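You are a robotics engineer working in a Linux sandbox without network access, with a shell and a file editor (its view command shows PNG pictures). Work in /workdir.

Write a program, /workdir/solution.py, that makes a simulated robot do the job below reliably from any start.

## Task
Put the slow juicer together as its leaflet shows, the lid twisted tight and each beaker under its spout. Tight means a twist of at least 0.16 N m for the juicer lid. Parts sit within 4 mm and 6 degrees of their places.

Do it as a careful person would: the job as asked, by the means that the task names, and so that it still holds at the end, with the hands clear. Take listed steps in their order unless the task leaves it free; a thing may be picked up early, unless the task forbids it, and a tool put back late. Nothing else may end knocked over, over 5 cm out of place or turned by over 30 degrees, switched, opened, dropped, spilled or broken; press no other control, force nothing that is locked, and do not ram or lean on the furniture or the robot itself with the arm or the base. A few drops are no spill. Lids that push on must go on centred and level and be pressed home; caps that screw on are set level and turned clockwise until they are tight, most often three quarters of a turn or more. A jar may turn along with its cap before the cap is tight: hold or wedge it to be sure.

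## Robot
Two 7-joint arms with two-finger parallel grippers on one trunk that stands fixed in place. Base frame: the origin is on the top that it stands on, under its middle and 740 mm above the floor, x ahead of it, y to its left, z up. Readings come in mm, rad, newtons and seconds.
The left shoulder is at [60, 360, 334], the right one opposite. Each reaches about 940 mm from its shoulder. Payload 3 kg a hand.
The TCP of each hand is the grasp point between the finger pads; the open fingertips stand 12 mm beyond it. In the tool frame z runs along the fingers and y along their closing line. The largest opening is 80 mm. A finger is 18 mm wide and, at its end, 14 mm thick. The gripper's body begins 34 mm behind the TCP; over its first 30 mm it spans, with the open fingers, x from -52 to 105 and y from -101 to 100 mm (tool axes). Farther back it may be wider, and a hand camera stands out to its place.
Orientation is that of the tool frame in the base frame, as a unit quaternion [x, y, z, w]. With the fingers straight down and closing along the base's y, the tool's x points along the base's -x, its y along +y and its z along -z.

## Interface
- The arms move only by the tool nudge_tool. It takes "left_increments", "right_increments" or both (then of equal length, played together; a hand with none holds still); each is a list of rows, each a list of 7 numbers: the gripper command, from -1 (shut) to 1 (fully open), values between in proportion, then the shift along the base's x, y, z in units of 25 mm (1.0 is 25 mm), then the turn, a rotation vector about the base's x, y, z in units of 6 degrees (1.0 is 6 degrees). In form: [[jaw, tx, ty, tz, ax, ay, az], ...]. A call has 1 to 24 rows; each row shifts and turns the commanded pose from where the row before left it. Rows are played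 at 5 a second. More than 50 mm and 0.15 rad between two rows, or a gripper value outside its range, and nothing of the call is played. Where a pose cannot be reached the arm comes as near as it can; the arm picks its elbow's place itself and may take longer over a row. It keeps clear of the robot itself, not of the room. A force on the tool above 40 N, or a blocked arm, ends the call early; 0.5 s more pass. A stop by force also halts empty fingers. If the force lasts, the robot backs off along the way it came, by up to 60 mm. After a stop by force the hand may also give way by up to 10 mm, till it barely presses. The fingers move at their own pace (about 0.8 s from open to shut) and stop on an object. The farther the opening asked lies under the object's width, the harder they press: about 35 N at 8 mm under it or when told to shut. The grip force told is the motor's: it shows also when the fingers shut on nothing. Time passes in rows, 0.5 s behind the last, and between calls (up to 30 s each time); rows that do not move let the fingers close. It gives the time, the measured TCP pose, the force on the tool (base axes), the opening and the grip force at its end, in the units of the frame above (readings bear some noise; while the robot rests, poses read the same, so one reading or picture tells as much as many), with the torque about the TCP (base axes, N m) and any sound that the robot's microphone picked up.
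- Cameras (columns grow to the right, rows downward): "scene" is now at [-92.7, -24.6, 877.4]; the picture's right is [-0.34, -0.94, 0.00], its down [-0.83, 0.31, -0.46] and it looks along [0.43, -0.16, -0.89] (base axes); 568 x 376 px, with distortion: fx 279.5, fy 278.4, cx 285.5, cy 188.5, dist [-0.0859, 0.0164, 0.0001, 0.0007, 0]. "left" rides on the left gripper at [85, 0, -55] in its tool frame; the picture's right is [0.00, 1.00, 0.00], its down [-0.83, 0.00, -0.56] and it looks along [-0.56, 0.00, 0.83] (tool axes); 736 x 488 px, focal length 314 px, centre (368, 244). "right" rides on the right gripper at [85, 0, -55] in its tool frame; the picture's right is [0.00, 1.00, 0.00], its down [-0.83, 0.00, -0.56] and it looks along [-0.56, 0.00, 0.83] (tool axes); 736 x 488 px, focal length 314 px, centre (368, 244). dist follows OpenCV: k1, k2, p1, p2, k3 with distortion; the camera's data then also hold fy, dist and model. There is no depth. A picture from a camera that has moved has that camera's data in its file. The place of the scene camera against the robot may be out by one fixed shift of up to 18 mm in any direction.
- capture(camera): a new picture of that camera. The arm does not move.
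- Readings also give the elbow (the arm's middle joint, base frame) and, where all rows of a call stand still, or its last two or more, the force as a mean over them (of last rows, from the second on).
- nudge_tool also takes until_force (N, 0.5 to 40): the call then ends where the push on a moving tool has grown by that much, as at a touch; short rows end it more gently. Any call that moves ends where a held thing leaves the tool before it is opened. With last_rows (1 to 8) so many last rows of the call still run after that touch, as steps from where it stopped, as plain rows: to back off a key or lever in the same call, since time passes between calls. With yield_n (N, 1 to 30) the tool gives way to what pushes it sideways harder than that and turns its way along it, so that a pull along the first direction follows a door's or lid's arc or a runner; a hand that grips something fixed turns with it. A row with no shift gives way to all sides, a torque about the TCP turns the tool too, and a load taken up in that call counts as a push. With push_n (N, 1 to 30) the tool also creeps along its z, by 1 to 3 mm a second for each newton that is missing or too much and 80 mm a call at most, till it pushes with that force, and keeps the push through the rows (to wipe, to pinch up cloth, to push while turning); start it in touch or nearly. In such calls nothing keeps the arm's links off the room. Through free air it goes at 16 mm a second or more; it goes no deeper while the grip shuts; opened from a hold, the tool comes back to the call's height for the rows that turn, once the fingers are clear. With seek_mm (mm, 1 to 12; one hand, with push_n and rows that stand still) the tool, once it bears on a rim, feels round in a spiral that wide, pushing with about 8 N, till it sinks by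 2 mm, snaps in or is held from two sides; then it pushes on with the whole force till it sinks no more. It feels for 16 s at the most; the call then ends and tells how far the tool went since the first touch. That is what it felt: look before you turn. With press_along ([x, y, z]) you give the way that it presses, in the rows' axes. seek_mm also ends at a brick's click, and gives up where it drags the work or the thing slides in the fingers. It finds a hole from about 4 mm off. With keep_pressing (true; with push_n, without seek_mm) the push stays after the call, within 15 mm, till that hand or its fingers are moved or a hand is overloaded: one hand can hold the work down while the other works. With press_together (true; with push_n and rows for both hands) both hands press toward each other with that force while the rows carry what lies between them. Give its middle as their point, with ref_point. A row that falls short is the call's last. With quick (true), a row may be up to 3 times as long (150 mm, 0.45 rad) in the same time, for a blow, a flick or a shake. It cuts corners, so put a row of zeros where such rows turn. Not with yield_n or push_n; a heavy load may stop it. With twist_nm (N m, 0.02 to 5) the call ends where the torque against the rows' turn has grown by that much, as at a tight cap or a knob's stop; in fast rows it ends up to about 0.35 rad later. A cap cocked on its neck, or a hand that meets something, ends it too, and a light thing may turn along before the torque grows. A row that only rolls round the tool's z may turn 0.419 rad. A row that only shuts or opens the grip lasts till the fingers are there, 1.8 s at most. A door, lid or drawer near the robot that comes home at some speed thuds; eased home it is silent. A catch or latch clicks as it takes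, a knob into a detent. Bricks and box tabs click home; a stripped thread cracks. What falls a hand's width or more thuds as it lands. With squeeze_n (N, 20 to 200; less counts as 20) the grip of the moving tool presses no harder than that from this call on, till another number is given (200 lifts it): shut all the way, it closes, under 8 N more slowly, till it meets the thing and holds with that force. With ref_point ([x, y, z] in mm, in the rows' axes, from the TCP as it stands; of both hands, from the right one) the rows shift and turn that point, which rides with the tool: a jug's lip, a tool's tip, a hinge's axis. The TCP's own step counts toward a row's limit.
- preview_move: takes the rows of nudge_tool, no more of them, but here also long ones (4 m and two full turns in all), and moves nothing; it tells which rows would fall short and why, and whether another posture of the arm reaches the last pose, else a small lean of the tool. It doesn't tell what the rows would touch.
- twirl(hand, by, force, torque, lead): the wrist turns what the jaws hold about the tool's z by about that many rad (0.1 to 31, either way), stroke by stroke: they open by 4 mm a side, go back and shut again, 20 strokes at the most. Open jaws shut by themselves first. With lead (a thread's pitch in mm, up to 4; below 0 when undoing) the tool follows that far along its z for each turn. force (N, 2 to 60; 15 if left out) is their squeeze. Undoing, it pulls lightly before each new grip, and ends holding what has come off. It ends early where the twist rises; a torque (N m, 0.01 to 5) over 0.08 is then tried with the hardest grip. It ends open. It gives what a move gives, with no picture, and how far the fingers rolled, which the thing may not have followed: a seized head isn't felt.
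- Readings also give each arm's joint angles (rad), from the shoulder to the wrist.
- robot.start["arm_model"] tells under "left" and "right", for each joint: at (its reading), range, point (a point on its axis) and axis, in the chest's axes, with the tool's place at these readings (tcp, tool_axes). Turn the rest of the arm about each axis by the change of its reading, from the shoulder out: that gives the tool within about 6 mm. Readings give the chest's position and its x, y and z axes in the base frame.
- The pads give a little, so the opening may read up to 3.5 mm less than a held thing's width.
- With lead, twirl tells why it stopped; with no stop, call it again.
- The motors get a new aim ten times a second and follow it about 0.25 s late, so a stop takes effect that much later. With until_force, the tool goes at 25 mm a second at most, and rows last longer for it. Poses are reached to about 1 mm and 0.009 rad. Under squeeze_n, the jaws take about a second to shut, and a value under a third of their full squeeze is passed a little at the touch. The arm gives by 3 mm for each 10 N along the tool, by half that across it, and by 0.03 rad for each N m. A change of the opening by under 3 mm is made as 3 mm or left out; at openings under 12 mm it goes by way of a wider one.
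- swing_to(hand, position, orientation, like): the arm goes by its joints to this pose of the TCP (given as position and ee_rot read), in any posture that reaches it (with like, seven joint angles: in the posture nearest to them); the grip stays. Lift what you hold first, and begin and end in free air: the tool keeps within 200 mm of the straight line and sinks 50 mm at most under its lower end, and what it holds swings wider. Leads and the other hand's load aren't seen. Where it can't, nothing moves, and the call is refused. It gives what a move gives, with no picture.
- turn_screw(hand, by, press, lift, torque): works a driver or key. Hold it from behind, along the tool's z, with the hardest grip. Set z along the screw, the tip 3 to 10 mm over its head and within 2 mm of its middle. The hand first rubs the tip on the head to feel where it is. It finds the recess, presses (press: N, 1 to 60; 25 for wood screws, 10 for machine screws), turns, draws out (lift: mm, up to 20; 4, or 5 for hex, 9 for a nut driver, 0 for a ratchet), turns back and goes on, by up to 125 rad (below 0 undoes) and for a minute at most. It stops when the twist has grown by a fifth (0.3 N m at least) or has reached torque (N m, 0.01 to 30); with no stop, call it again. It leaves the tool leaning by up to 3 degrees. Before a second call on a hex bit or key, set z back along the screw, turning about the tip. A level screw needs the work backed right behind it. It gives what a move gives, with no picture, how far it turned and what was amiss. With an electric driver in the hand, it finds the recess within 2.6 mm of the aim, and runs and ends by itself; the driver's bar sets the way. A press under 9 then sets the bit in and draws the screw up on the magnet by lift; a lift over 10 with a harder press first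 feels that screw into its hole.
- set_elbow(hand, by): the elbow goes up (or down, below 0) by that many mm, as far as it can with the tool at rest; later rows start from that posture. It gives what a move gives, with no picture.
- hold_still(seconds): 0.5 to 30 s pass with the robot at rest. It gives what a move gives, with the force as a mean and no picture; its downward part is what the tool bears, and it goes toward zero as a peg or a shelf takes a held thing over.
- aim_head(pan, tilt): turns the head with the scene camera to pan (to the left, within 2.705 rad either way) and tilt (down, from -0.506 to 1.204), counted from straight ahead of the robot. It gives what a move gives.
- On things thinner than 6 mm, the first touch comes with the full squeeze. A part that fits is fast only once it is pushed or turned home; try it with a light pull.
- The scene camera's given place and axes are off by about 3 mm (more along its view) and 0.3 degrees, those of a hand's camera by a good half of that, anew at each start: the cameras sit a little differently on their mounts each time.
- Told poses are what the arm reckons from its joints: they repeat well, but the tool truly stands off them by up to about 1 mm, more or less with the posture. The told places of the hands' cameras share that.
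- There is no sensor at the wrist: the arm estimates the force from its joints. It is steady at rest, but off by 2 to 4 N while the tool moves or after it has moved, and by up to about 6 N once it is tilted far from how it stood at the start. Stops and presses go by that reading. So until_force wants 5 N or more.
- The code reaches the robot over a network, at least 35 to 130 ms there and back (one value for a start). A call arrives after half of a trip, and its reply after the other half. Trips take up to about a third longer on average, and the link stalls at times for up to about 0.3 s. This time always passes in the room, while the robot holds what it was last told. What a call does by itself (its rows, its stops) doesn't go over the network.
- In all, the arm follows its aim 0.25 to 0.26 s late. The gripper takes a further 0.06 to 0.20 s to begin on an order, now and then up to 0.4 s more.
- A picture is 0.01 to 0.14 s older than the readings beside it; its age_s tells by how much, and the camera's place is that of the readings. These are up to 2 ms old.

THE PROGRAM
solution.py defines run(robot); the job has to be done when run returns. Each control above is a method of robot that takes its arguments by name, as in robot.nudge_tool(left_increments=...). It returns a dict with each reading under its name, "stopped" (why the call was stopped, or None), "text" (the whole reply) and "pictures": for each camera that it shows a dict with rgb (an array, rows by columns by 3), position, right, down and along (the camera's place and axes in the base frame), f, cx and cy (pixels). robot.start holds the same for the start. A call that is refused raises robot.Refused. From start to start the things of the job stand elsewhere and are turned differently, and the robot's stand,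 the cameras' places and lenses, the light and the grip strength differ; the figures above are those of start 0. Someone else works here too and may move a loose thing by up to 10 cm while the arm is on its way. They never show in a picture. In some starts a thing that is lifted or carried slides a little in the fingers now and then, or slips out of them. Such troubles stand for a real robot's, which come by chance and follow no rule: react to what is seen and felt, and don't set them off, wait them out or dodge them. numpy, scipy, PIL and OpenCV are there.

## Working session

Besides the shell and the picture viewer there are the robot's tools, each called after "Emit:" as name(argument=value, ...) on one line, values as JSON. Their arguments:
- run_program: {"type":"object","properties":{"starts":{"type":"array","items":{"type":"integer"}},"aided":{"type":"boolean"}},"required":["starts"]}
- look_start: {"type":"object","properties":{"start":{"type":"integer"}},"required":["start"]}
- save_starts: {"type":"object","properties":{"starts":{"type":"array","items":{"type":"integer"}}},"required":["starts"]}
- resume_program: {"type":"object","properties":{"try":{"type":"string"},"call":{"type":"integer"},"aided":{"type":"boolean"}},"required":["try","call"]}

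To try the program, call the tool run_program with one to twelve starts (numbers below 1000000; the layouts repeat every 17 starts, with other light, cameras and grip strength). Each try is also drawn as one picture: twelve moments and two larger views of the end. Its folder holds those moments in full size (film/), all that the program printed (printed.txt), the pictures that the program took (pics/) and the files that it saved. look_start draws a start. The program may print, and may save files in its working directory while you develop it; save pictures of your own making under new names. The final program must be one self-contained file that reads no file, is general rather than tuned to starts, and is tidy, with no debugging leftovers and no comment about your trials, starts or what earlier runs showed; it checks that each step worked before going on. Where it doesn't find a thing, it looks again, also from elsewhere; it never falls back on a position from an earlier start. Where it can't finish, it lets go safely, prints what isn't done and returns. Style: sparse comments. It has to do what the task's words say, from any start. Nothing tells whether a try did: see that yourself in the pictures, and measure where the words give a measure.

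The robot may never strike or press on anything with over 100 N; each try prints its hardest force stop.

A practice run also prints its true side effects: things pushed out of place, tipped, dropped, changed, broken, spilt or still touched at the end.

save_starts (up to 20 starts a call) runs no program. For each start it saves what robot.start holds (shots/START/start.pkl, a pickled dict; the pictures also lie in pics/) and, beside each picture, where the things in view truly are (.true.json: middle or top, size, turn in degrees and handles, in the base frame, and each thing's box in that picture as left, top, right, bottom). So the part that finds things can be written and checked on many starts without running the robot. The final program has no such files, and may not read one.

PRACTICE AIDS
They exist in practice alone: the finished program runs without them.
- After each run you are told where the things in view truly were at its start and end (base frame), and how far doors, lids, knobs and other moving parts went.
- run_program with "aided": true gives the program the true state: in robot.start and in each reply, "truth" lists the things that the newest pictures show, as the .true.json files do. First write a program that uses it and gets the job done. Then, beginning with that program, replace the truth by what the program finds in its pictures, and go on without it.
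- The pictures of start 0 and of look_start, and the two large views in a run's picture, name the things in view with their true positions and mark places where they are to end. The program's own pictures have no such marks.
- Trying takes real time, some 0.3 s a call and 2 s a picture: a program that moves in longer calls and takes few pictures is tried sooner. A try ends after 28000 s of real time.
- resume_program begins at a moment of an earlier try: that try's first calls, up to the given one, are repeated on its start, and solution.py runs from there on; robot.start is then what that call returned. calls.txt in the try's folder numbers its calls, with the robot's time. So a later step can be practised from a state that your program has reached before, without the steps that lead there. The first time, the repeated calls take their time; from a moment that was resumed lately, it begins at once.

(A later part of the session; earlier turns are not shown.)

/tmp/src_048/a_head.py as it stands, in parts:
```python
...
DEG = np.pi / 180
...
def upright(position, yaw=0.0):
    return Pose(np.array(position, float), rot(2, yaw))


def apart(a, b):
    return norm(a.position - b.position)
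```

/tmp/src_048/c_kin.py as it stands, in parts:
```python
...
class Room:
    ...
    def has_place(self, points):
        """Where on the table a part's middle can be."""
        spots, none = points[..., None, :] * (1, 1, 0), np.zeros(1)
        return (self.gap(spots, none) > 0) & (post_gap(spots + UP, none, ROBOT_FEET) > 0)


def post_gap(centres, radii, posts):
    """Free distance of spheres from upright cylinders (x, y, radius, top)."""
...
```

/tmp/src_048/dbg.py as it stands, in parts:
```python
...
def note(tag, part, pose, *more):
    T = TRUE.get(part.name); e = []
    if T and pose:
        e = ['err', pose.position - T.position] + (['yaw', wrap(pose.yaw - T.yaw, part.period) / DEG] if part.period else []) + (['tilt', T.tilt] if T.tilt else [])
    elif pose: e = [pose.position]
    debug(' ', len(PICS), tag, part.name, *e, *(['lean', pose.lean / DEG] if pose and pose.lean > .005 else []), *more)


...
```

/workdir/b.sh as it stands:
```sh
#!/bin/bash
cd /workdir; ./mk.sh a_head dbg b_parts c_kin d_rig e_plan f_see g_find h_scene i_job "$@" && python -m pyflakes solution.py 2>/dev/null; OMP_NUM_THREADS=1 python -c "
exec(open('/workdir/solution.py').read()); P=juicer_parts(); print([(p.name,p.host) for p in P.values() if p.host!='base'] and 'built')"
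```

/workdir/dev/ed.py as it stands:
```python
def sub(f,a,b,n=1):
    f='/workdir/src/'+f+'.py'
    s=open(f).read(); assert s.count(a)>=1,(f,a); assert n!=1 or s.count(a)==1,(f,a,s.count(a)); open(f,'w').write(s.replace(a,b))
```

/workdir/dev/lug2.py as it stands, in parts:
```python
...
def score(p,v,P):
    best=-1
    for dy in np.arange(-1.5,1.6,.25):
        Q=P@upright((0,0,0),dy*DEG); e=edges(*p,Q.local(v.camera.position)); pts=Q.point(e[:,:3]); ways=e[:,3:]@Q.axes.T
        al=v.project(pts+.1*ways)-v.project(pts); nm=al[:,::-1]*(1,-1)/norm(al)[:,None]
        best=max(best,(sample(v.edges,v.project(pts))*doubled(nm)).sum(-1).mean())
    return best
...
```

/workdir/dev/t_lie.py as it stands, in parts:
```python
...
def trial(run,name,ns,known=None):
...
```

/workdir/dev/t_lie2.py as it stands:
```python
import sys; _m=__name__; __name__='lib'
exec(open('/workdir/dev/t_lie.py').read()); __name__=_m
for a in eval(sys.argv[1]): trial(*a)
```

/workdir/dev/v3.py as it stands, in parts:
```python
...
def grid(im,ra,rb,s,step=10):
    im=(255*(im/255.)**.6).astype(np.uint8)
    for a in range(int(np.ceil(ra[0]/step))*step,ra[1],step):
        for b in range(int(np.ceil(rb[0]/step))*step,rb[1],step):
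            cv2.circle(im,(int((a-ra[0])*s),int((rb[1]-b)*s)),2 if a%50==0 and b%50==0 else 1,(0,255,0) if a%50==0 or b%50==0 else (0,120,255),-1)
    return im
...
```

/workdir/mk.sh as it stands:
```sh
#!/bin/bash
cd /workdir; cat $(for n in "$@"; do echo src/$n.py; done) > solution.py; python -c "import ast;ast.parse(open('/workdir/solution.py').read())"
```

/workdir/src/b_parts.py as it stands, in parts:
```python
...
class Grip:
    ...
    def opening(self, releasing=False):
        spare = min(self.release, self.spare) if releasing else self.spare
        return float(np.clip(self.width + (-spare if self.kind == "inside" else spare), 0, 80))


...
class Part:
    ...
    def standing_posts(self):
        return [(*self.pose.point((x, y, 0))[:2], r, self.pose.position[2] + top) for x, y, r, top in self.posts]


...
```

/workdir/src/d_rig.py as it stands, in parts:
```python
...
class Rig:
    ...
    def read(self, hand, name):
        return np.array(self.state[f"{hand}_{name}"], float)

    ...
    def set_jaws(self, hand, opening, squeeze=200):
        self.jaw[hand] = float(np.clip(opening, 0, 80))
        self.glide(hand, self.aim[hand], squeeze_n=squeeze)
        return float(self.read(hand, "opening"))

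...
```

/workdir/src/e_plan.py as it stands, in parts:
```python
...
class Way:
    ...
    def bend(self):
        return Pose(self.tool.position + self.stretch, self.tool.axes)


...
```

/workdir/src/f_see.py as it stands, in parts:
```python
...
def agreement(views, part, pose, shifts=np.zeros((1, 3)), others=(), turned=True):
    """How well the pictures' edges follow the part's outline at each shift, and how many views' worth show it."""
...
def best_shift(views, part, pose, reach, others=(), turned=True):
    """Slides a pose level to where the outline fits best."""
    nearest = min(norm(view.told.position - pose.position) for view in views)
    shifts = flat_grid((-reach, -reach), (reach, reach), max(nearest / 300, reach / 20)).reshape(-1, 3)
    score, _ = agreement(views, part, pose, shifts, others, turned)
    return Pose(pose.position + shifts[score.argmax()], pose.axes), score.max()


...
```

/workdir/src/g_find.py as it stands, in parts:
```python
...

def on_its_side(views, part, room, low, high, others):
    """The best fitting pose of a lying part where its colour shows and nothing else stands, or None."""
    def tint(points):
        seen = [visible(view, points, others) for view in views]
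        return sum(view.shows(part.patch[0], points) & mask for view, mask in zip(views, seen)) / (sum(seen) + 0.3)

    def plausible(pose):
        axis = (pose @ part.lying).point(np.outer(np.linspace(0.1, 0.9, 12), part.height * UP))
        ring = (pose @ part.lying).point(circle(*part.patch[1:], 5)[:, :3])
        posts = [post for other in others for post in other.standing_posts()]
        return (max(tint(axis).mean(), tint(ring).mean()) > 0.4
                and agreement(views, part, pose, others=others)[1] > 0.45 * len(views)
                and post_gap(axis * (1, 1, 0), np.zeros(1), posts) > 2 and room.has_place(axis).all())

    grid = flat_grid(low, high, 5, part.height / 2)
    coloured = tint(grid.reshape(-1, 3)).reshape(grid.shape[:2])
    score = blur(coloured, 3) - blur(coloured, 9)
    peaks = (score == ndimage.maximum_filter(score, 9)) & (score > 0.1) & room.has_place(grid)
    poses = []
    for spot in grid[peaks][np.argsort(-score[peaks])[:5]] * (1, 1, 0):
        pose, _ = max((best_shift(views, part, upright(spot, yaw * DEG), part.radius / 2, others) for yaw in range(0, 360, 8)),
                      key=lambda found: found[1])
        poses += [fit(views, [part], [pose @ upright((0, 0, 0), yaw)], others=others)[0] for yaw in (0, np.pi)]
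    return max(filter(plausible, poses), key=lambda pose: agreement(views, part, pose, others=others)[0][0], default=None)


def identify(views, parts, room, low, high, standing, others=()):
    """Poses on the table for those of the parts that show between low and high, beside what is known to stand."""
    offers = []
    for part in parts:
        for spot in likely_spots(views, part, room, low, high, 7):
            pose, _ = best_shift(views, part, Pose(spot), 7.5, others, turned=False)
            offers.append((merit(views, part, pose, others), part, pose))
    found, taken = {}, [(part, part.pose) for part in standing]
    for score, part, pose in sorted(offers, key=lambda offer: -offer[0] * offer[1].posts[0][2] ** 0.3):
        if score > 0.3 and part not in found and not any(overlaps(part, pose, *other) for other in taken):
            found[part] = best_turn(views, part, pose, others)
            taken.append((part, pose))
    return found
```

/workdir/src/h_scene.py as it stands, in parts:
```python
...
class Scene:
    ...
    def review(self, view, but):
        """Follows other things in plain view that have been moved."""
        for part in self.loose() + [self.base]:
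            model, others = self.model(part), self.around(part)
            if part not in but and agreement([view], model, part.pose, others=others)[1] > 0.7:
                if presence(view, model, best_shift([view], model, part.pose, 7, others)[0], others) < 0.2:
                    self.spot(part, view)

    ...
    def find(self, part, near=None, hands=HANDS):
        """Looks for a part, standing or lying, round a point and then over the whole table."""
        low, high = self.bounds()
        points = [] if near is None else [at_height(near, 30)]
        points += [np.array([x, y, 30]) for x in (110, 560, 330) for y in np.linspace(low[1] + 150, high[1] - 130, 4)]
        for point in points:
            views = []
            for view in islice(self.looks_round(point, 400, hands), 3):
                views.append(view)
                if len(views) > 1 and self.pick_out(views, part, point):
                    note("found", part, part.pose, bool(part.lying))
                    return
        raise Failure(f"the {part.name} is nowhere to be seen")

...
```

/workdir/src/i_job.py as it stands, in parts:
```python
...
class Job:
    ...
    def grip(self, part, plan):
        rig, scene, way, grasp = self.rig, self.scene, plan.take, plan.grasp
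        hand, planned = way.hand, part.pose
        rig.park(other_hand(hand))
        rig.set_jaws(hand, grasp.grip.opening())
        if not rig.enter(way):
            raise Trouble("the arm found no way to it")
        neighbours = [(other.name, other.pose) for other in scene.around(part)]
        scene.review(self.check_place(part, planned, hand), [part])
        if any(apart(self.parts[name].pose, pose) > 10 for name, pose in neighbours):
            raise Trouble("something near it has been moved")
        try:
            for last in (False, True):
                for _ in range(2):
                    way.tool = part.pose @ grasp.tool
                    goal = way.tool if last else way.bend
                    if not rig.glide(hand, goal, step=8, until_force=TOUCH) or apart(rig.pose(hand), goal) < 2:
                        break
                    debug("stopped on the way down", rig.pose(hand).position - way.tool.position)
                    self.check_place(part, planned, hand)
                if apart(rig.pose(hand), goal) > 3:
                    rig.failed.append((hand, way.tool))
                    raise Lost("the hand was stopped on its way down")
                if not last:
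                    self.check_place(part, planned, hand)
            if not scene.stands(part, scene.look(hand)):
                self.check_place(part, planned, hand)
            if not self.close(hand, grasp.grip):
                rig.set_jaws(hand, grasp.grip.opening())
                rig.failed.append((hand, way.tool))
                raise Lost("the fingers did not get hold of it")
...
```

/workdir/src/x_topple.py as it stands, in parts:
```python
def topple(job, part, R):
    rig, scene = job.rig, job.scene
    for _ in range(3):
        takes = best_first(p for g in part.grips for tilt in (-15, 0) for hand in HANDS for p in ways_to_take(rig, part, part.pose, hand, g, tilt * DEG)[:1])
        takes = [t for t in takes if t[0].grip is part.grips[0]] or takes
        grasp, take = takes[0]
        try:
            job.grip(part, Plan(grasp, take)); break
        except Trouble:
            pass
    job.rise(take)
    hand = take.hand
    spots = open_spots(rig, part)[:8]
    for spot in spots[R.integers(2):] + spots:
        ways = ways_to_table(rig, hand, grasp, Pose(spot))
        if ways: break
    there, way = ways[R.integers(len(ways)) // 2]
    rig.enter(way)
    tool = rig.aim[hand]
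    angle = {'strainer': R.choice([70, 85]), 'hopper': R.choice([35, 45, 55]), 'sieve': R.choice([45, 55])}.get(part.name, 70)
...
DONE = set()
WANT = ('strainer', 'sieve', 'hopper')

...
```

```bash
cd /workdir && cat > /tmp/t.py <<'E'
import sys; _m=__name__; __name__='lib'
exec(open('/workdir/dev/t_lie.py').read()); __name__=_m
src=open('/workdir/src/g_find.py').read()
src=src[src.index('def on_its_side'):src.index('def identify')]
src=src.replace("    poses = []\n","    poses = []; print('peaks',grid[peaks],score[peaks], score.max())\n").replace("    return max(filter(","    for p in poses: print(p.position,p.yaw/DEG,plausible(p),agreement(views, part, p, others=others))\n    return max(filter(").replace("        return (max(tint","        print('  tint',tint(axis).mean(), tint(ring).mean(),post_gap(axis * (1, 1, 0), np.zeros(1), posts))\n        return (max(tint")
exec(src); np.set_printoptions(precision=2,suppress=True)
for a in eval(sys.argv[1]): trial(*a)
E
OMP_NUM_THREADS=1 python /tmp/t.py "[('057_start5','sieve',(41,42)),('057_start0','sieve',(45,46)),('057_start9','sieve',(48,49))]"
```

```text
057_start5 sieve (41, 42) [389.0, -127.0, 39.0] -56.0 77
peaks [[ 356.54 -365.52   44.48]
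 [ 376.54 -160.52   44.48]
 [ 426.54 -130.52   44.48]
 [ 576.54 -120.52   44.48]
 [ 356.54 -115.52   44.48]
 [ 206.54  -50.52   44.48]
 [ 256.54  -35.52   44.48]
 [ 436.54   -5.52   44.48]
 [ 601.54   -0.52   44.48]
 [ 286.54   64.48   44.48]
 [ 256.54  144.48   44.48]] [0.44 0.29 0.13 0.37 0.33 0.39 0.42 0.16 0.34 0.23 0.27] 0.4361071674078067
  tint 0.3846153846153846 0.0 -3.9321574130881487
[ 371.92 -347.62   -0.  ] -6.953281638825933 False (array([0.28]), np.float64(1.0))
  tint 0.5769230769230769 0.3133903133903133 -0.47704008535625775
[ 370.56 -343.9     0.  ] 173.69054881010385 False (array([0.01]), np.float64(0.8778625954198473))
  tint 0.6521739130434784 0.5766134027003593 -10.0
[236.4  -51.82  -0.  ] 90.97079323178448 False (array([0.24]), np.float64(1.5354639753294084))
  tint 0.6159420289855073 0.2861389817911557 -10.0
[239.59 -54.49   0.  ] -98.9255295849149 False (array([0.05]), np.float64(1.5606060606060606))
  tint 0.8277591973244148 0.5815681902638425 -10.0
[227.62 -32.96   0.  ] -38.79115407589167 False (array([0.21]), np.float64(1.429087987143431))
  tint 0.5741360089186176 0.18518518518518517 -10.0
[225.77 -32.24   0.  ] 133.89238810127 False (array([0.08]), np.float64(1.1586834016393444))
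  tint 0.14492753623188406 0.04025764895330113 -6.834748282970374
[ 596.3  -140.58   -0.  ] 169.88550383005165 False (array([0.23]), np.float64(1.9112597547380155))
  tint 0.036231884057971016 0.0 -3.787066366814539
[ 593.6 -143.7    0. ] -13.638383608599074 False (array([0.01]), np.float64(1.8275926270713088))
  tint 0.07246376811594203 0.06874767744332963 -25.757210395284826
[608.58  29.18  -0.  ] -1.3233564031572793 False (array([0.18]), np.float64(1.7669172932330826))
  tint 0.07246376811594203 0.16908212560386474 -25.276358311982214
[605.22  30.4   -0.  ] -176.3247994521454 False (array([0.07]), np.float64(1.5722185357221854))
  tint 0.3846153846153846 0.0 -3.9321574130881487
  tint 0.5769230769230769 0.3133903133903133 -0.47704008535625775
  tint 0.6521739130434784 0.5766134027003593 -10.0
  tint 0.6159420289855073 0.2861389817911557 -10.0
  tint 0.8277591973244148 0.5815681902638425 -10.0
  tint 0.5741360089186176 0.18518518518518517 -10.0
  tint 0.14492753623188406 0.04025764895330113 -6.834748282970374
  tint 0.036231884057971016 0.0 -3.787066366814539
  tint 0.07246376811594203 0.06874767744332963 -25.757210395284826
  tint 0.07246376811594203 0.16908212560386474 -25.276358311982214
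  => none
057_start0 sieve (45, 46) [94.0, -1.0, 39.0] -58.0 77
peaks [[ 130.   -452.25   44.48]
 [ 370.   -367.25   44.48]
 [ 320.   -272.25   44.48]
 [ 315.    -92.25   44.48]
 [  75.    -32.25   44.48]
 [  65.     42.75   44.48]
 [ 230.     77.75   44.48]] [0.49 0.23 0.4  0.45 0.31 0.27 0.12] 0.48791220859417905
  tint 0.20903010033444816 0.0 66.77428509067515
[ 150.76 -418.58    0.  ] -0.7954359262777153 False (array([0.3]), np.float64(1.6692307692307693))
  tint 0.3177257525083612 0.46575003096742235 59.8853390810832
[ 149.9  -423.77    0.  ] 179.14812833155435 False (array([0.04]), np.float64(1.3190839694656489))
  tint 0.5072463768115942 0.32763532763532766 -11.219186666207847
[ 311.94 -112.95    0.  ] -22.341381337625194 False (array([0.24]), np.float64(1.2580645161290323))
  tint 0.5797101449275363 0.3183451009537966 -6.861089084087851
[ 310.71 -116.49   -0.  ] 154.6696545849003 False (array([0.04]), np.float64(1.435114503816794))
  tint 0.4013377926421405 0.0 -32.942572161174176
[ 330.55 -257.23   -0.  ] 64.54673893074666 False (array([0.09]), np.float64(0.6799242424242424))
  tint 0.5546265328874025 0.4750402576489534 -14.821858171836837
[ 327.41 -255.82    0.  ] -115.52354751910514 False (array([0.01]), np.float64(1.2358964811022157))
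  tint 0.1923076923076923 0.5413105413105413 25.211415771899354
[93.41 -2.27  0.  ] 72.54283637962449 True (array([0.53]), np.float64(0.9603174603174603))
  tint 0.2564102564102564 0.18518518518518517 13.680207733881595
[95.7  -1.68 -0.  ] -109.15559745339858 False (array([0.09]), np.float64(0.8307692307692308))
  tint 0.1282051282051282 0.24216524216524216 34.360149712576536
[96.32  8.62  0.  ] 72.29874225852984 False (array([0.24]), np.float64(1.0))
  tint 0.0641025641025641 0.37037037037037046 25.928201196525762
[95.01 12.03 -0.  ] -110.48289593741112 False (array([0.15]), np.float64(0.8208955223880597))
  tint 0.20903010033444816 0.0 66.77428509067515
  tint 0.3177257525083612 0.46575003096742235 59.8853390810832
  tint 0.5072463768115942 0.32763532763532766 -11.219186666207847
  tint 0.5797101449275363 0.3183451009537966 -6.861089084087851
  tint 0.4013377926421405 0.0 -32.942572161174176
  tint 0.5546265328874025 0.4750402576489534 -14.821858171836837
  tint 0.1923076923076923 0.5413105413105413 25.211415771899354
  tint 0.2564102564102564 0.18518518518518517 13.680207733881595
  tint 0.1282051282051282 0.24216524216524216 34.360149712576536
  tint 0.0641025641025641 0.37037037037037046 25.928201196525762
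     offer sieve 76.5 [93.39 -2.26  0.  ] 72.55 0.53
  => True [93.39 -2.26  0.  ] 73 [0.58, 0.0] 5.4
057_start9 sieve (48, 49) [46.0, -114.0, 39.0] 112.0 77
peaks [[ 315.   -383.54   44.48]
 [ 275.   -253.54   44.48]
 [ 180.   -243.54   44.48]
 [ 485.   -188.54   44.48]
 [  25.   -153.54   44.48]
 [   0.   -103.54   44.48]
 [  80.    -98.54   44.48]
 [ 375.    -83.54   44.48]
 [ 180.     51.46   44.48]
 [ 330.    101.46   44.48]] [0.11 0.53 0.2  0.24 0.18 0.14 0.25 0.48 0.17 0.45] 0.5287870405750037
  tint 0.7246376811594204 0.3301127214170692 -36.0
[ 293.08 -268.2    -0.  ] 135.28735558988444 False (array([0.19]), np.float64(1.3986883763003166))
  tint 0.43478260869565216 0.0 -34.22984438792129
[ 292.91 -265.01    0.  ] -46.28988884076842 False (array([0.01]), np.float64(1.4846440617788035))
  tint 0.5072463768115942 0.05636070853462158 -24.306602741558223
[364.91 -70.58   0.  ] 92.12482376152249 False (array([0.25]), np.float64(1.0491569833675096))
  tint 0.6884057971014493 0.4731822123126471 -10.0
[366.96 -72.58  -0.  ] -90.76210849023609 False (array([-0.02]), np.float64(1.298179535467671))
  tint 0.4487179487179487 0.0 -25.94484984555065
[336.09  91.81   0.  ] -62.460676296693265 False (array([0.18]), np.float64(0.3923076923076923))
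  tint 0.5769230769230769 0.18518518518518517 -10.0
[336.13  92.74   0.  ] 113.4754004440317 False (array([0.02]), np.float64(0.7604166666666666))
  tint 0.0 0.42735042735042733 181.07337214105291
[  45.95 -114.04   -0.  ] -152.05743721509788 True (array([0.64]), np.float64(1.6521739130434783))
  tint 0.21739130434782608 0.024154589371980676 165.2244729626686
[  48.69 -115.73    0.  ] 29.482355324194852 False (array([0.13]), np.float64(1.8682170542635659))
  tint 0.0 0.06441223832528181 -0.6807332079314072
[ 457.71 -158.96   -0.  ] -7.2409486056330055 False (array([0.22]), np.float64(1.4210526315789473))
  tint 0.0 0.0 9.988764794936323
[ 457.43 -158.18    0.  ] 170.87301234333322 False (array([-0.04]), np.float64(1.4533401849948613))
  tint 0.7246376811594204 0.3301127214170692 -36.0
  tint 0.43478260869565216 0.0 -34.22984438792129
  tint 0.5072463768115942 0.05636070853462158 -24.306602741558223
  tint 0.6884057971014493 0.4731822123126471 -10.0
  tint 0.4487179487179487 0.0 -25.94484984555065
  tint 0.5769230769230769 0.18518518518518517 -10.0
  tint 0.0 0.42735042735042733 181.07337214105291
  tint 0.21739130434782608 0.024154589371980676 165.2244729626686
  tint 0.0 0.06441223832528181 -0.6807332079314072
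  tint 0.0 0.0 9.988764794936323
     offer sieve 76.5 [  45.95 -114.04   -0.  ] -152.06 0.64
  => True [  45.95 -114.04   -0.  ] -152 [0.7, 0.67] 6.4
```

```bash
cd /workdir && python - <<'E'
exec(open('/workdir/dev/ed.py').read())
sub('g_find', '''        posts = [post for other in others for post in other.standing_posts()]
        return (max(tint''', '''        return (max(tint''')
sub('g_find', '''                and post_gap(axis * (1, 1, 0), np.zeros(1), posts) > 2 and room.has_place(axis).all())
''', '''                and vacant(axis).all())
''')
sub('g_find', '''    def plausible(pose):
''', '''    def vacant(points):
        posts = [post for other in others for post in other.standing_posts()]
        return (post_gap(points[..., None, :] * (1, 1, 0), np.zeros(1), posts) > 2) & room.has_place(points)

    def plausible(pose):
''')
sub('g_find', '''(score > 0.1) & room.has_place(grid)
    poses = []
    for spot in grid[peaks][np.argsort(-score[peaks])[:5]] * (1, 1, 0):
        pose, _ = max((best_shift(views, part, upright(spot, yaw * DEG), part.radius / 2, others) for yaw in range(0, 360, 8)),
                      key=lambda found: found[1])
''', '''(score > 0.1) & vacant(grid)
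    poses = []
    for spot in grid[peaks][np.argsort(-score[peaks])[:6]] * (1, 1, 0):
        pose, _ = max((best_shift(views, part, upright(spot, yaw * DEG), 0.65 * part.radius, others)
                       for yaw in range(0, 360, 8)), key=lambda found: found[1])
''')
sub('i_job', '''                if apart(rig.pose(hand), goal) > 3:
                    rig.failed.append((hand, way.tool))
''', '''                if apart(rig.pose(hand), goal) > 3:
''')
sub('i_job', '''                rig.set_jaws(hand, grasp.grip.opening())
                rig.failed.append((hand, way.tool))
''', '''                rig.set_jaws(hand, grasp.grip.opening())
''')
sub('i_job', '''        except Trouble:
            if rig.pose(hand).position[2] < way.bend.position[2] + 5:
''', '''        except Trouble:
            rig.failed.append((hand, way.tool))
            if rig.pose(hand).position[2] < way.bend.position[2] + 5:
''')
sub('h_scene', '''                    note("found", part, part.pose, bool(part.lying))
                    return
''', '''                    note("found", part, part.pose, bool(part.lying))
                    return self.review(view, [part])
''')
E
OMP_NUM_THREADS=1 python dev/t_lie2.py "[('057_start5','sieve',(41,42)),('057_start0','sieve',(45,46)),('057_start9','sieve',(48,49)),('057_start12','sieve',(46,47)),('057_start5','hopper',(59,60)),('057_start12','hopper',(71,72))]" > /tmp/a.txt & OMP_NUM_THREADS=1 python dev/t_lie.py | grep -v offer; wait; cat /tmp/a.txt
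```

```text
041_start26 auger (72, 73) [257.0, -319.0, 26.0] 52.0 83
  => True [ 258.3 -319.2   -0. ] -33 [0.43, 0.47] 1.1
041_start26 auger (73, 74) [257.0, -319.0, 26.0] 52.0 83
  => True [ 258.8 -318.8   -0. ] -32 [0.48, 0.45] 1.1
041_start26 auger (75, 77) [257.0, -319.0, 26.0] 52.0 83
  => True [ 257.7 -317.9   -0. ] -32 [0.31, 0.42] 1.1
043_start0 pusher (22, 23) [214.0, -100.0, 23.0] 104.0 83
  => True [ 214.6 -100.    -0. ] -164 [0.57, 0.45] 1.5
043_start0 pulp (28, 29) [272.0, 281.0, 29.0] 67.0 88
  => True [272.2 281.7  -0. ] 156 [0.76, 0.88] 4.7
043_start0 pulp (29, 30) [272.0, 281.0, 29.0] 67.0 88
  => True [273.  281.1  -0. ] 156 [0.89, 0.73] 4.4
043_start0 juice (34, 35) [256.0, -10.0, 29.0] 80.0 88
  => True [256.  -10.4  -0. ] 172 [0.37, 0.28] 8.9
043_start0 juice (35, 36) [256.0, -10.0, 29.0] 80.0 88
  => True [256.9 -10.2   0. ] 170 [0.31, 0.32] 7.7
043_start5 pusher (24, 25) [546.0, -150.0, 23.0] -71.0 83
  => True [ 546.1 -151.1    0. ] 46 [0.26, 0.36] 1.4
043_start5 pulp (30, 31) [484.0, -221.0, 40.0] 40.0 0
  => False [ 484.4 -222.    -0. ] 0 [0.66, 0.62] 4.6
043_start5 juice (36, 37) [408.0, -77.0, 29.0] -56.0 88
  => True [408.8 -78.3   0. ] -138 [0.34, 0.4] 7.0
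043_start0 juice (28, 29) [476.0, 270.0, 38.0] -67.0 0
  => False [475.4 270.5   0. ] 0 [0.27, 0.37] 8.1
043_start5 auger (24, 25) [683.0, 47.0, 37.0] 108.0 0
  => False [682.2  46.5  -0. ] 0 [0.47, 0.55] 1.5
043_start0 auger (28, 29) [106.0, -511.0, 37.0] 147.0 0
  => none
043_start5 pulp (24, 25) [256.0, 574.0, 40.0] 10.0 0
  => none
057_start5 sieve (41, 42) [389.0, -127.0, 39.0] -56.0 77
     offer sieve 76.5 [ 389.3 -127.7   -0. ] -164.22 0.73
  => True [ 389.3 -127.7   -0. ] -164 [0.76, 0.77] 8.7
057_start0 sieve (45, 46) [94.0, -1.0, 39.0] -58.0 77
     offer sieve 76.5 [93.4 -2.3  0. ] 72.55 0.53
  => True [93.4 -2.3  0. ] 73 [0.58, 0.0] 5.3
057_start9 sieve (48, 49) [46.0, -114.0, 39.0] 112.0 77
     offer sieve 76.5 [  46. -114.   -0.] -152.06 0.64
  => True [  46. -114.   -0.] -152 [0.7, 0.67] 7.1
057_start12 sieve (46, 47) [128.0, 185.0, 39.0] 162.0 77
     offer sieve 76.5 [129.3 185.5   0. ] -136.52 0.56
  => True [129.3 185.5   0. ] -137 [0.43, 0.74] 7.9
057_start5 hopper (59, 60) [297.0, -375.0, 32.0] -42.0 67
     offer hopper 66.0 [ 297.6 -375.8   -0. ] -143.77 0.62
     offer hopper None [209.2 -60.   -0. ] 0.0 0.22
  => True [ 297.6 -375.8   -0. ] -144 [0.67, 0.63] 7.0
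057_start12 hopper (71, 72) [633.0, -491.0, 32.0] -145.0 67
     offer hopper 66.0 [ 634.2 -491.5   -0. ] -65.42 0.66
     offer hopper None [ 377.2 -307.7    0. ] -0.0 0.39
  => True [ 634.2 -491.5   -0. ] -65 [0.74, 0.65] 6.3
```

```bash
cd /workdir && python - <<'E'
exec(open('/workdir/dev/ed.py').read())
sub('h_scene', '''                    return self.review(view, [part])
''', '''                    self.review(view, [part])
                    return
''')
sub('x_topple', "WANT = ('strainer', 'sieve', 'hopper')", "WANT = ('juice', 'pulp', 'auger', 'pusher')")
E
./b.sh x_topple
```

```text
built
```

Emit:
run_program(starts=[2,7,15], aided=true)

```text
start 2: the program ran to its end; ended at 1271 s after 871 calls; force stops 0; side effects: none; picture: runs/058_start2/film.png
truly, at the start (base frame, mm): juicer base middle [459.0, -40.0, 67.0], turned 6.0 degrees; juice beaker middle [415.0, 419.0, 38.0], turned -35.0 degrees; foam strainer middle [373.0, 517.0, 12.0], turned -100.0 degrees; pulp beaker middle [263.0, 415.0, 40.0], turned 73.0 degrees; shaft seal middle [233.0, -9.0, 5.0], turned -20.0 degrees; wiper cage middle [95.0, 192.0, 29.0], turned 27.0 degrees; pusher middle [336.0, -419.0, 41.0], turned 116.0 degrees; sieve cone middle [229.0, -293.0, 35.0], turned -88.0 degrees; auger middle [185.0, -159.0, 37.0], turned 167.0 degrees; juicing bowl middle [413.0, 199.0, 25.0], turned -111.0 degrees; hopper middle [458.0, -464.0, 18.0], turned -12.0 degrees; juicer lid middle [517.0, -274.0, 46.0], turned 125.0 degrees; juicer leaflet middle [636.0, 285.0, 133.0], turned -90.0 degrees
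truly, at the end (base frame, mm): juicer base middle [459.0, -40.0, 67.0], turned 6.0 degrees; juice beaker middle [360.0, -204.0, 38.0], turned 99.0 degrees; foam strainer middle [373.0, 517.0, 12.0], turned -100.0 degrees; pulp beaker middle [240.0, 306.0, 40.0], turned 116.0 degrees; shaft seal middle [233.0, -9.0, 5.0], turned -20.0 degrees; wiper cage middle [95.0, 192.0, 29.0], turned 27.0 degrees; pusher middle [299.0, -441.0, 23.0], turned 99.0 degrees; sieve cone middle [229.0, -293.0, 35.0], turned -88.0 degrees; auger middle [240.0, 126.0, 37.0], turned -119.0 degrees; juicing bowl middle [413.0, 199.0, 25.0], turned -111.0 degrees; hopper middle [458.0, -464.0, 18.0], turned -12.0 degrees; juicer lid middle [517.0, -274.0, 46.0], turned 125.0 degrees
juice: toppled by the harness
pulp: toppled by the harness
auger: toppled by the harness
pusher: toppled by the harness

start 7: the program ran to its end; ended at 1236 s after 747 calls; force stops 0; side effects: none; picture: runs/058_start7/film.png
truly, at the start (base frame, mm): juicer base middle [351.0, -156.0, 67.0], turned -92.0 degrees; juice beaker middle [465.0, 317.0, 38.0], turned 160.0 degrees; foam strainer middle [212.0, 38.0, 12.0], turned 175.0 degrees; pulp beaker middle [312.0, 317.0, 40.0], turned 153.0 degrees; shaft seal middle [208.0, -79.0, 5.0], turned 8.0 degrees; wiper cage middle [135.0, 160.0, 29.0], turned -1.0 degrees; pusher middle [145.0, -255.0, 41.0], turned -129.0 degrees; auger middle [365.0, -459.0, 37.0], turned -130.0 degrees; juicing bowl middle [416.0, 129.0, 25.0], turned 3.0 degrees; hopper middle [444.0, -562.0, 18.0], turned -99.0 degrees; juicer lid middle [539.0, -276.0, 46.0], turned 102.0 degrees; juicer leaflet middle [636.0, 85.0, 133.0], turned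 -90.0 degrees
truly, at the end (base frame, mm): juicer base middle [351.0, -156.0, 67.0], turned -92.0 degrees; juice beaker middle [269.0, 198.0, 28.0], turned -39.0 degrees; foam strainer middle [212.0, 38.0, 12.0], turned 175.0 degrees; pulp beaker middle [393.0, 317.0, 40.0], turned 16.0 degrees; shaft seal middle [208.0, -79.0, 5.0], turned 8.0 degrees; wiper cage middle [135.0, 160.0, 29.0], turned -1.0 degrees; pusher middle [145.0, -255.0, 41.0], turned -129.0 degrees; sieve cone middle [100.0, -499.0, 35.0], turned 9.0 degrees; auger middle [210.0, 346.0, 37.0], turned 124.0 degrees; juicing bowl middle [416.0, 129.0, 25.0], turned 3.0 degrees; hopper middle [444.0, -562.0, 18.0], turned -99.0 degrees; juicer lid middle [539.0, -276.0, 46.0], turned 102.0 degrees
juice: toppled by the harness
pulp: toppled by the harness
auger: toppled by the harness
pusher: toppled by the harness

start 15: the program ran to its end; ended at 625 s after 422 calls; force stops 0; side effects: none; picture: runs/058_start15/film.png
truly, at the start (base frame, mm): juicer base middle [411.0, -170.0, 67.0], turned -100.0 degrees; juice beaker middle [451.0, 267.0, 38.0], turned -1.0 degrees; foam strainer middle [166.0, 102.0, 12.0], turned -179.0 degrees; pulp beaker middle [349.0, 260.0, 40.0], turned 122.0 degrees; shaft seal middle [130.0, -53.0, 5.0], turned -174.0 degrees; wiper cage middle [142.0, 203.0, 29.0], turned 87.0 degrees; pusher middle [394.0, -682.0, 41.0], turned 1.0 degrees; sieve cone middle [290.0, -447.0, 35.0], turned -163.0 degrees; auger middle [139.0, -158.0, 37.0], turned -73.0 degrees; juicing bowl middle [401.0, 99.0, 25.0], turned -92.0 degrees; hopper middle [606.0, -520.0, 18.0], turned 73.0 degrees; juicer lid middle [466.0, -467.0, 46.0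], turned -180.0 degrees; juicer leaflet middle [636.0, 85.0, 133.0], turned -90.0 degrees
truly, at the end (base frame, mm): juicer base middle [411.0, -170.0, 67.0], turned -100.0 degrees; juice beaker middle [210.0, -284.0, 38.0], turned -152.0 degrees; foam strainer middle [166.0, 102.0, 12.0], turned -179.0 degrees; pulp beaker middle [269.0, -44.0, 40.0], turned -134.0 degrees; shaft seal middle [130.0, -53.0, 5.0], turned -174.0 degrees; wiper cage middle [142.0, 203.0, 29.0], turned 87.0 degrees; pusher middle [293.0, -107.0, 22.0], turned -159.0 degrees; sieve cone middle [290.0, -447.0, 35.0], turned -163.0 degrees; auger middle [301.0, 286.0, 37.0], turned -156.0 degrees; juicing bowl middle [411.0, 94.0, 25.0], turned -105.0 degrees; hopper middle [606.0, -520.0, 18.0], turned 73.0 degrees; juicer lid middle [466.0, -467.0, 46.0], turned -180.0 degrees
juice: toppled by the harness
pulp: toppled by the harness
auger: toppled by the harness
pusher: toppled by the harness
pusher: no grip on it is clear
pusher: no grip on it is clear
pusher: no grip on it is clear
pusher: no grip on it is clear
pusher: no grip on it is clear
pusher: no grip on it is clear
```

```bash
cd /workdir && for s in 2 7 15; do echo == $s; grep "TOPPLED\|TROUBLE\|RECOV\|FAILED\|found\|PLAN\|STOP\|harness\|put down\|SLIP" runs/058_start$s/debug.txt | grep -v "toppled by" | cut -c1-130; done
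```

```text
== 2
TOPPLED juice 21 70 [([227.0, 121.0, 29.0], 88)]
  23 found juice err [-1.1 -0.5  9. ] yaw -92.33 tilt 88 True
PLAN juice right 0 -24.85 4.15 [-16.4 -15.6 140. ] [ 360. -204.    0.] 156.1
put down juice 0.61
  28 RECOVERED juice err [  -0.2   -0.  -139. ] 245.9
TOPPLED pulp 31 70 [([239.0, 246.0, 29.0], 88)]
  33 found pulp err [-1.7 -0.2 11. ] yaw 89.78 tilt 88 True
PLAN pulp right 1 -0.08 1.06 [  6.1 -10.8 140. ] [240. 126.   0.] 298.0
put down pulp -0.08
  40 found pulp err [-1.6 -0.5 11. ] yaw 89.71 tilt 88 True
PLAN pulp left 0 34.33 1.19 [-12.8 -25.2 140. ] [240. 306.   0.] 347.8
put down pulp -1.02
  45 RECOVERED pulp err [  -1.    -0.9 -141. ] 407.8
TOPPLED auger 48 70 [([294.0, -56.0, 26.0], 83)]
  50 found auger err [ 1.1  0.4 11. ] yaw -84.82 tilt 83 True
PLAN auger left 1 5.08 1.08 [-12.  -5. 140.] [240. 126.   0.] 463.3
put down auger -0.33
  57 found auger err [-1.4  0.5 11. ] yaw -86.56 tilt 83 True
PLAN auger right 0 -21.0 1.05 [  8.  14. 140.] [240. 126.   0.] 523.4
put down auger 3.36
  62 RECOVERED auger err [  -1.5    1.2 -136. ] tilt 1 602.8
TOPPLED pusher 65 70 [([240.0, -137.0, 23.0], 83)]
  67 found pusher err [-0.   0.2 18. ] yaw 104.31 tilt 83 True
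PLAN pusher right 1 5.48 0.68 [ 12.4   4.1 140. ] [ 180. -144.    0.] 665.2
put down pusher 0.69
  74 found pusher err [ 0.5 -0.  19. ] yaw 104.44 tilt 83 True
PLAN pusher right 1 26.56 0.86 [ -0.3  23.6 140. ] [ 300. -444.    0.] 717.2
put down pusher 0.56
  81 found pusher err [ 0.  -0.1 18. ] yaw 101.97 tilt 83 True
PLAN pusher right 1 26.56 0.52 [ 22.7  -6.4 140. ] [ 180. -144.    0.] 773.4
put down pusher 0.72
  88 found pusher err [ 1.   0.7 18. ] yaw 103.45 tilt 83 True
PLAN pusher right 1 26.56 0.67 [ 20.2  12.1 140. ] [ 300. -444.    0.] 824.1
put down pusher 0.95
  95 found pusher err [-0.4 -0.1 18. ] yaw 102.15 tilt 83 True
PLAN pusher right 1 26.56 0.52 [ 22.7  -6.3 140. ] [ 180. -144.    0.] 873.6
put down pusher 0.92
  102 found pusher err [ 0.5  0.4 18. ] yaw 103.54 tilt 83 True
PLAN pusher right 1 26.56 0.67 [ 20.2  12.1 140. ] [ 300. -444.    0.] 922.2
put down pusher 0.62
  109 found pusher err [ 0.2 -0.5 18. ] yaw 101.44 tilt 83 True
PLAN pusher right 1 26.56 0.52 [ 22.8  -6.2 140. ] [ 180. -144.    0.] 972.7
put down pusher 0.64
  116 found pusher err [ 1.1  0.3 18. ] yaw 103.65 tilt 83 True
PLAN pusher right 1 26.56 0.67 [ 20.2  12.2 140. ] [ 300. -444.    0.] 1023.6
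put down pusher 0.94
  123 found pusher err [ 0.1 -0.5 19. ] yaw 96.94 tilt 83 True
PLAN pusher right 1 26.56 0.51 [ 22.6  -6.8 140. ] [ 180. -144.    0.] 1072.7
put down pusher 0.58
  130 found pusher err [ 0.3  0.6 19. ] yaw 97.35 tilt 83 True
PLAN pusher right 1 26.56 0.68 [ 20.3  12.  140. ] [ 300. -444.    0.] 1121.2
put down pusher 0.73
  137 found pusher err [-0.6 -0.4 19. ] yaw 96.74 tilt 83 True
PLAN pusher right 1 26.56 0.53 [ 22.8  -6.1 140. ] [ 180. -144.    0.] 1170.5
put down pusher 0.58
  144 found pusher err [ 0.9  0.8 19. ] yaw 97.65 tilt 83 True
PLAN pusher right 1 26.56 0.67 [ 20.2  12.2 140. ] [ 300. -444.    0.] 1218.3
put down pusher 0.79
  151 found pusher err [ 0.4 -1.1 18. ] yaw 94.68 tilt 83 True
FAILED pusher the pusher could not be put in its place
== 7
TOPPLED juice 21 70 [([456.0, -30.0, 29.0], 88)]
  23 found juice err [ 0.4 -0.4  9. ] yaw -109.33 tilt 88 True
PLAN juice right 1 22.0 1.42 [ -4.3  16.3 140. ] [ 600. -464.    0.] 152.7
put down juice -0.1
  30 found juice err [ 0.1 -1.3  9. ] yaw -104.02 tilt 88 True
PLAN juice right 1 0.0 0.63 [  0.  -0. 140.] [270. 196.   0.] 227.4
put down juice -0.54
  37 found juice err [ 0.3 -1.1  9. ] yaw -104.94 tilt 88 True
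PLAN juice right 1 0.0 1.07 [ -0.  -0. 140.] [ 600. -464.    0.] 292.3
put down juice -0.29
  44 found juice err [ 0.2 -1.5  9. ] yaw 104.15 tilt 88 True
PLAN juice right 1 0.0 0.64 [ -0.   0. 140.] [270. 196.   0.] 353.6
put down juice -0.8
  51 found juice err [ 1.1 -1.5  9. ] yaw 105.63 tilt 88 True
PLAN juice right 1 0.0 1.07 [ -0.  -0. 140.] [ 600. -464.    0.] 414.6
put down juice -0.57
  58 found juice err [ 0.1 -1.1  9. ] yaw 97.83 tilt 88 True
PLAN juice right 1 0.0 0.63 [ -0.   0. 140.] [270. 196.   0.] 477.7
put down juice -1.35
  65 found juice err [ 0.6 -1.9 10. ] yaw 95.01 tilt 89 True
PLAN juice right 1 0.0 1.07 [  0.   0. 140.] [ 600. -464.    0.] 542.8
put down juice -0.85
  72 found juice err [-0.1 -1.2 10. ] yaw 94.28 tilt 89 True
PLAN juice right 1 0.0 0.63 [ -0.  -0. 140.] [270. 196.   0.] 609.2
put down juice -1.37
  79 found juice err [ 1.3 -2.1  9. ] yaw 95.18 tilt 88 True
PLAN juice right 1 0.0 1.07 [ -0.  -0. 140.] [ 600. -464.    0.] 676.3
put down juice -0.33
  86 found juice err [-0.3 -1.1  9. ] yaw 95.05 tilt 88 True
PLAN juice right 1 0.0 0.63 [ -0.  -0. 140.] [270. 196.   0.] 739.2
put down juice -0.38
  93 found juice err [ 0.8 -2.1 10. ] yaw 95.02 tilt 89 True
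PLAN juice right 1 0.0 1.08 [  0.   0. 140.] [ 600. -464.    0.] 804.4
put down juice -0.96
  100 found juice err [ 0.1 -1.9 10. ] yaw 100.6 tilt 88 True
PLAN juice right 1 0.0 0.62 [ -0.  -0. 140.] [270. 196.   0.] 866.5
put down juice -0.53
  107 found juice err [ 0.6 -2.3 10. ] yaw 99.27 tilt 88 True
FAILED juice the juice could not be put in its place
TOPPLED pulp 110 70 [([359.0, 242.0, 29.0], 88)]
  112 found pulp err [ 0.   0.3 11. ] yaw 95.4 tilt 88 True
PLAN pulp left 0 17.2 1.78 [ 17.   -6.4 140. ] [360. 346.   0.] 978.0
put down pulp 0.42
  119 found pulp err [-0.4  0.2 11. ] yaw 94.77 tilt 88 True
PLAN pulp left 0 36.0 0.61 [ 18.6 -18.8 140. ] [180. 346.   0.] 1020.4
put down pulp 130.59
put down pulp 0.79
  125 RECOVERED pulp err [   1.5    0.2 -140. ] tilt 3 1095.9
TOPPLED auger 128 70 [([360.0, -443.0, 26.0], 83)]
  130 found auger err [ 0.  -0.3 11. ] yaw 53.52 tilt 83 True
PLAN auger right 0 29.43 0.8 [  9.2  23.6 140. ] [210. 346.   0.] 1158.5
put down auger 0.19
  135 RECOVERED auger err [  -0.3    1.1 -140. ] tilt 1 1217.4
harness pusher IndexError('list index out of range')
  137 found pusher err [-0.4  0.3  0. ] False
  137 RECOVERED pusher err [-0.4  0.3  0. ] 1231.1
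== 15
TOPPLED juice 21 70 [([277.0, -25.0, 29.0], 88)]
  23 found juice err [-0.5  0.5  9. ] yaw -82.83 tilt 88 True
PLAN juice left 0 34.33 3.8 [  4.4 -27.9 140. ] [ 210. -284.    0.] 148.8
put down juice -0.57
  28 RECOVERED juice err [  -0.8   -0.3 -141. ] 208.6
TOPPLED pulp 31 70 [([239.0, -6.0, 29.0], 88)]
  33 found pulp err [-1.4  0.3 11. ] yaw 86.96 tilt 88 True
PLAN pulp right 0 34.33 3.51 [-23.1  16.3 140. ] [270. -44.   0.] 268.8
put down pulp -1.02
  38 RECOVERED pulp err [  -0.2   -0.  -141. ] 353.0
TOPPLED auger 41 70 [([457.0, 379.0, 26.0], 83)]
  43 found auger err [-0.4 -0.3 11. ] yaw -85.44 tilt 83 True
PLAN auger left 0 -19.9 0.8 [ -2.3  19.5 140. ] [300. 286.   0.] 435.6
put down auger 0.94
  48 RECOVERED auger err [  -0.7    0.7 -140. ] 480.6
TOPPLED pusher 51 70 [([293.0, -107.0, 22.0], 83)]
  53 found pusher err [-1.1  0.1 19. ] yaw -127.62 tilt 83 True
TROUBLE pusher no grip on it is clear
  55 found pusher err [-0.9  0.2 19. ] yaw -127.79 tilt 83 True
TROUBLE pusher no grip on it is clear
  57 found pusher err [-1.   0.2 19. ] yaw -127.84 tilt 83 True
TROUBLE pusher no grip on it is clear
  59 found pusher err [-1.  0. 19.] yaw -127.84 tilt 83 True
TROUBLE pusher no grip on it is clear
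  61 found pusher err [-0.9  0.2 19. ] yaw -127.79 tilt 83 True
TROUBLE pusher no grip on it is clear
  63 found pusher err [-0.9  0.2 19. ] yaw -127.8 tilt 83 True
TROUBLE pusher no grip on it is clear
  65 found pusher err [-0.9  0.3 19. ] yaw -127.84 tilt 83 True
FAILED pusher the pusher could not be put in its place
```

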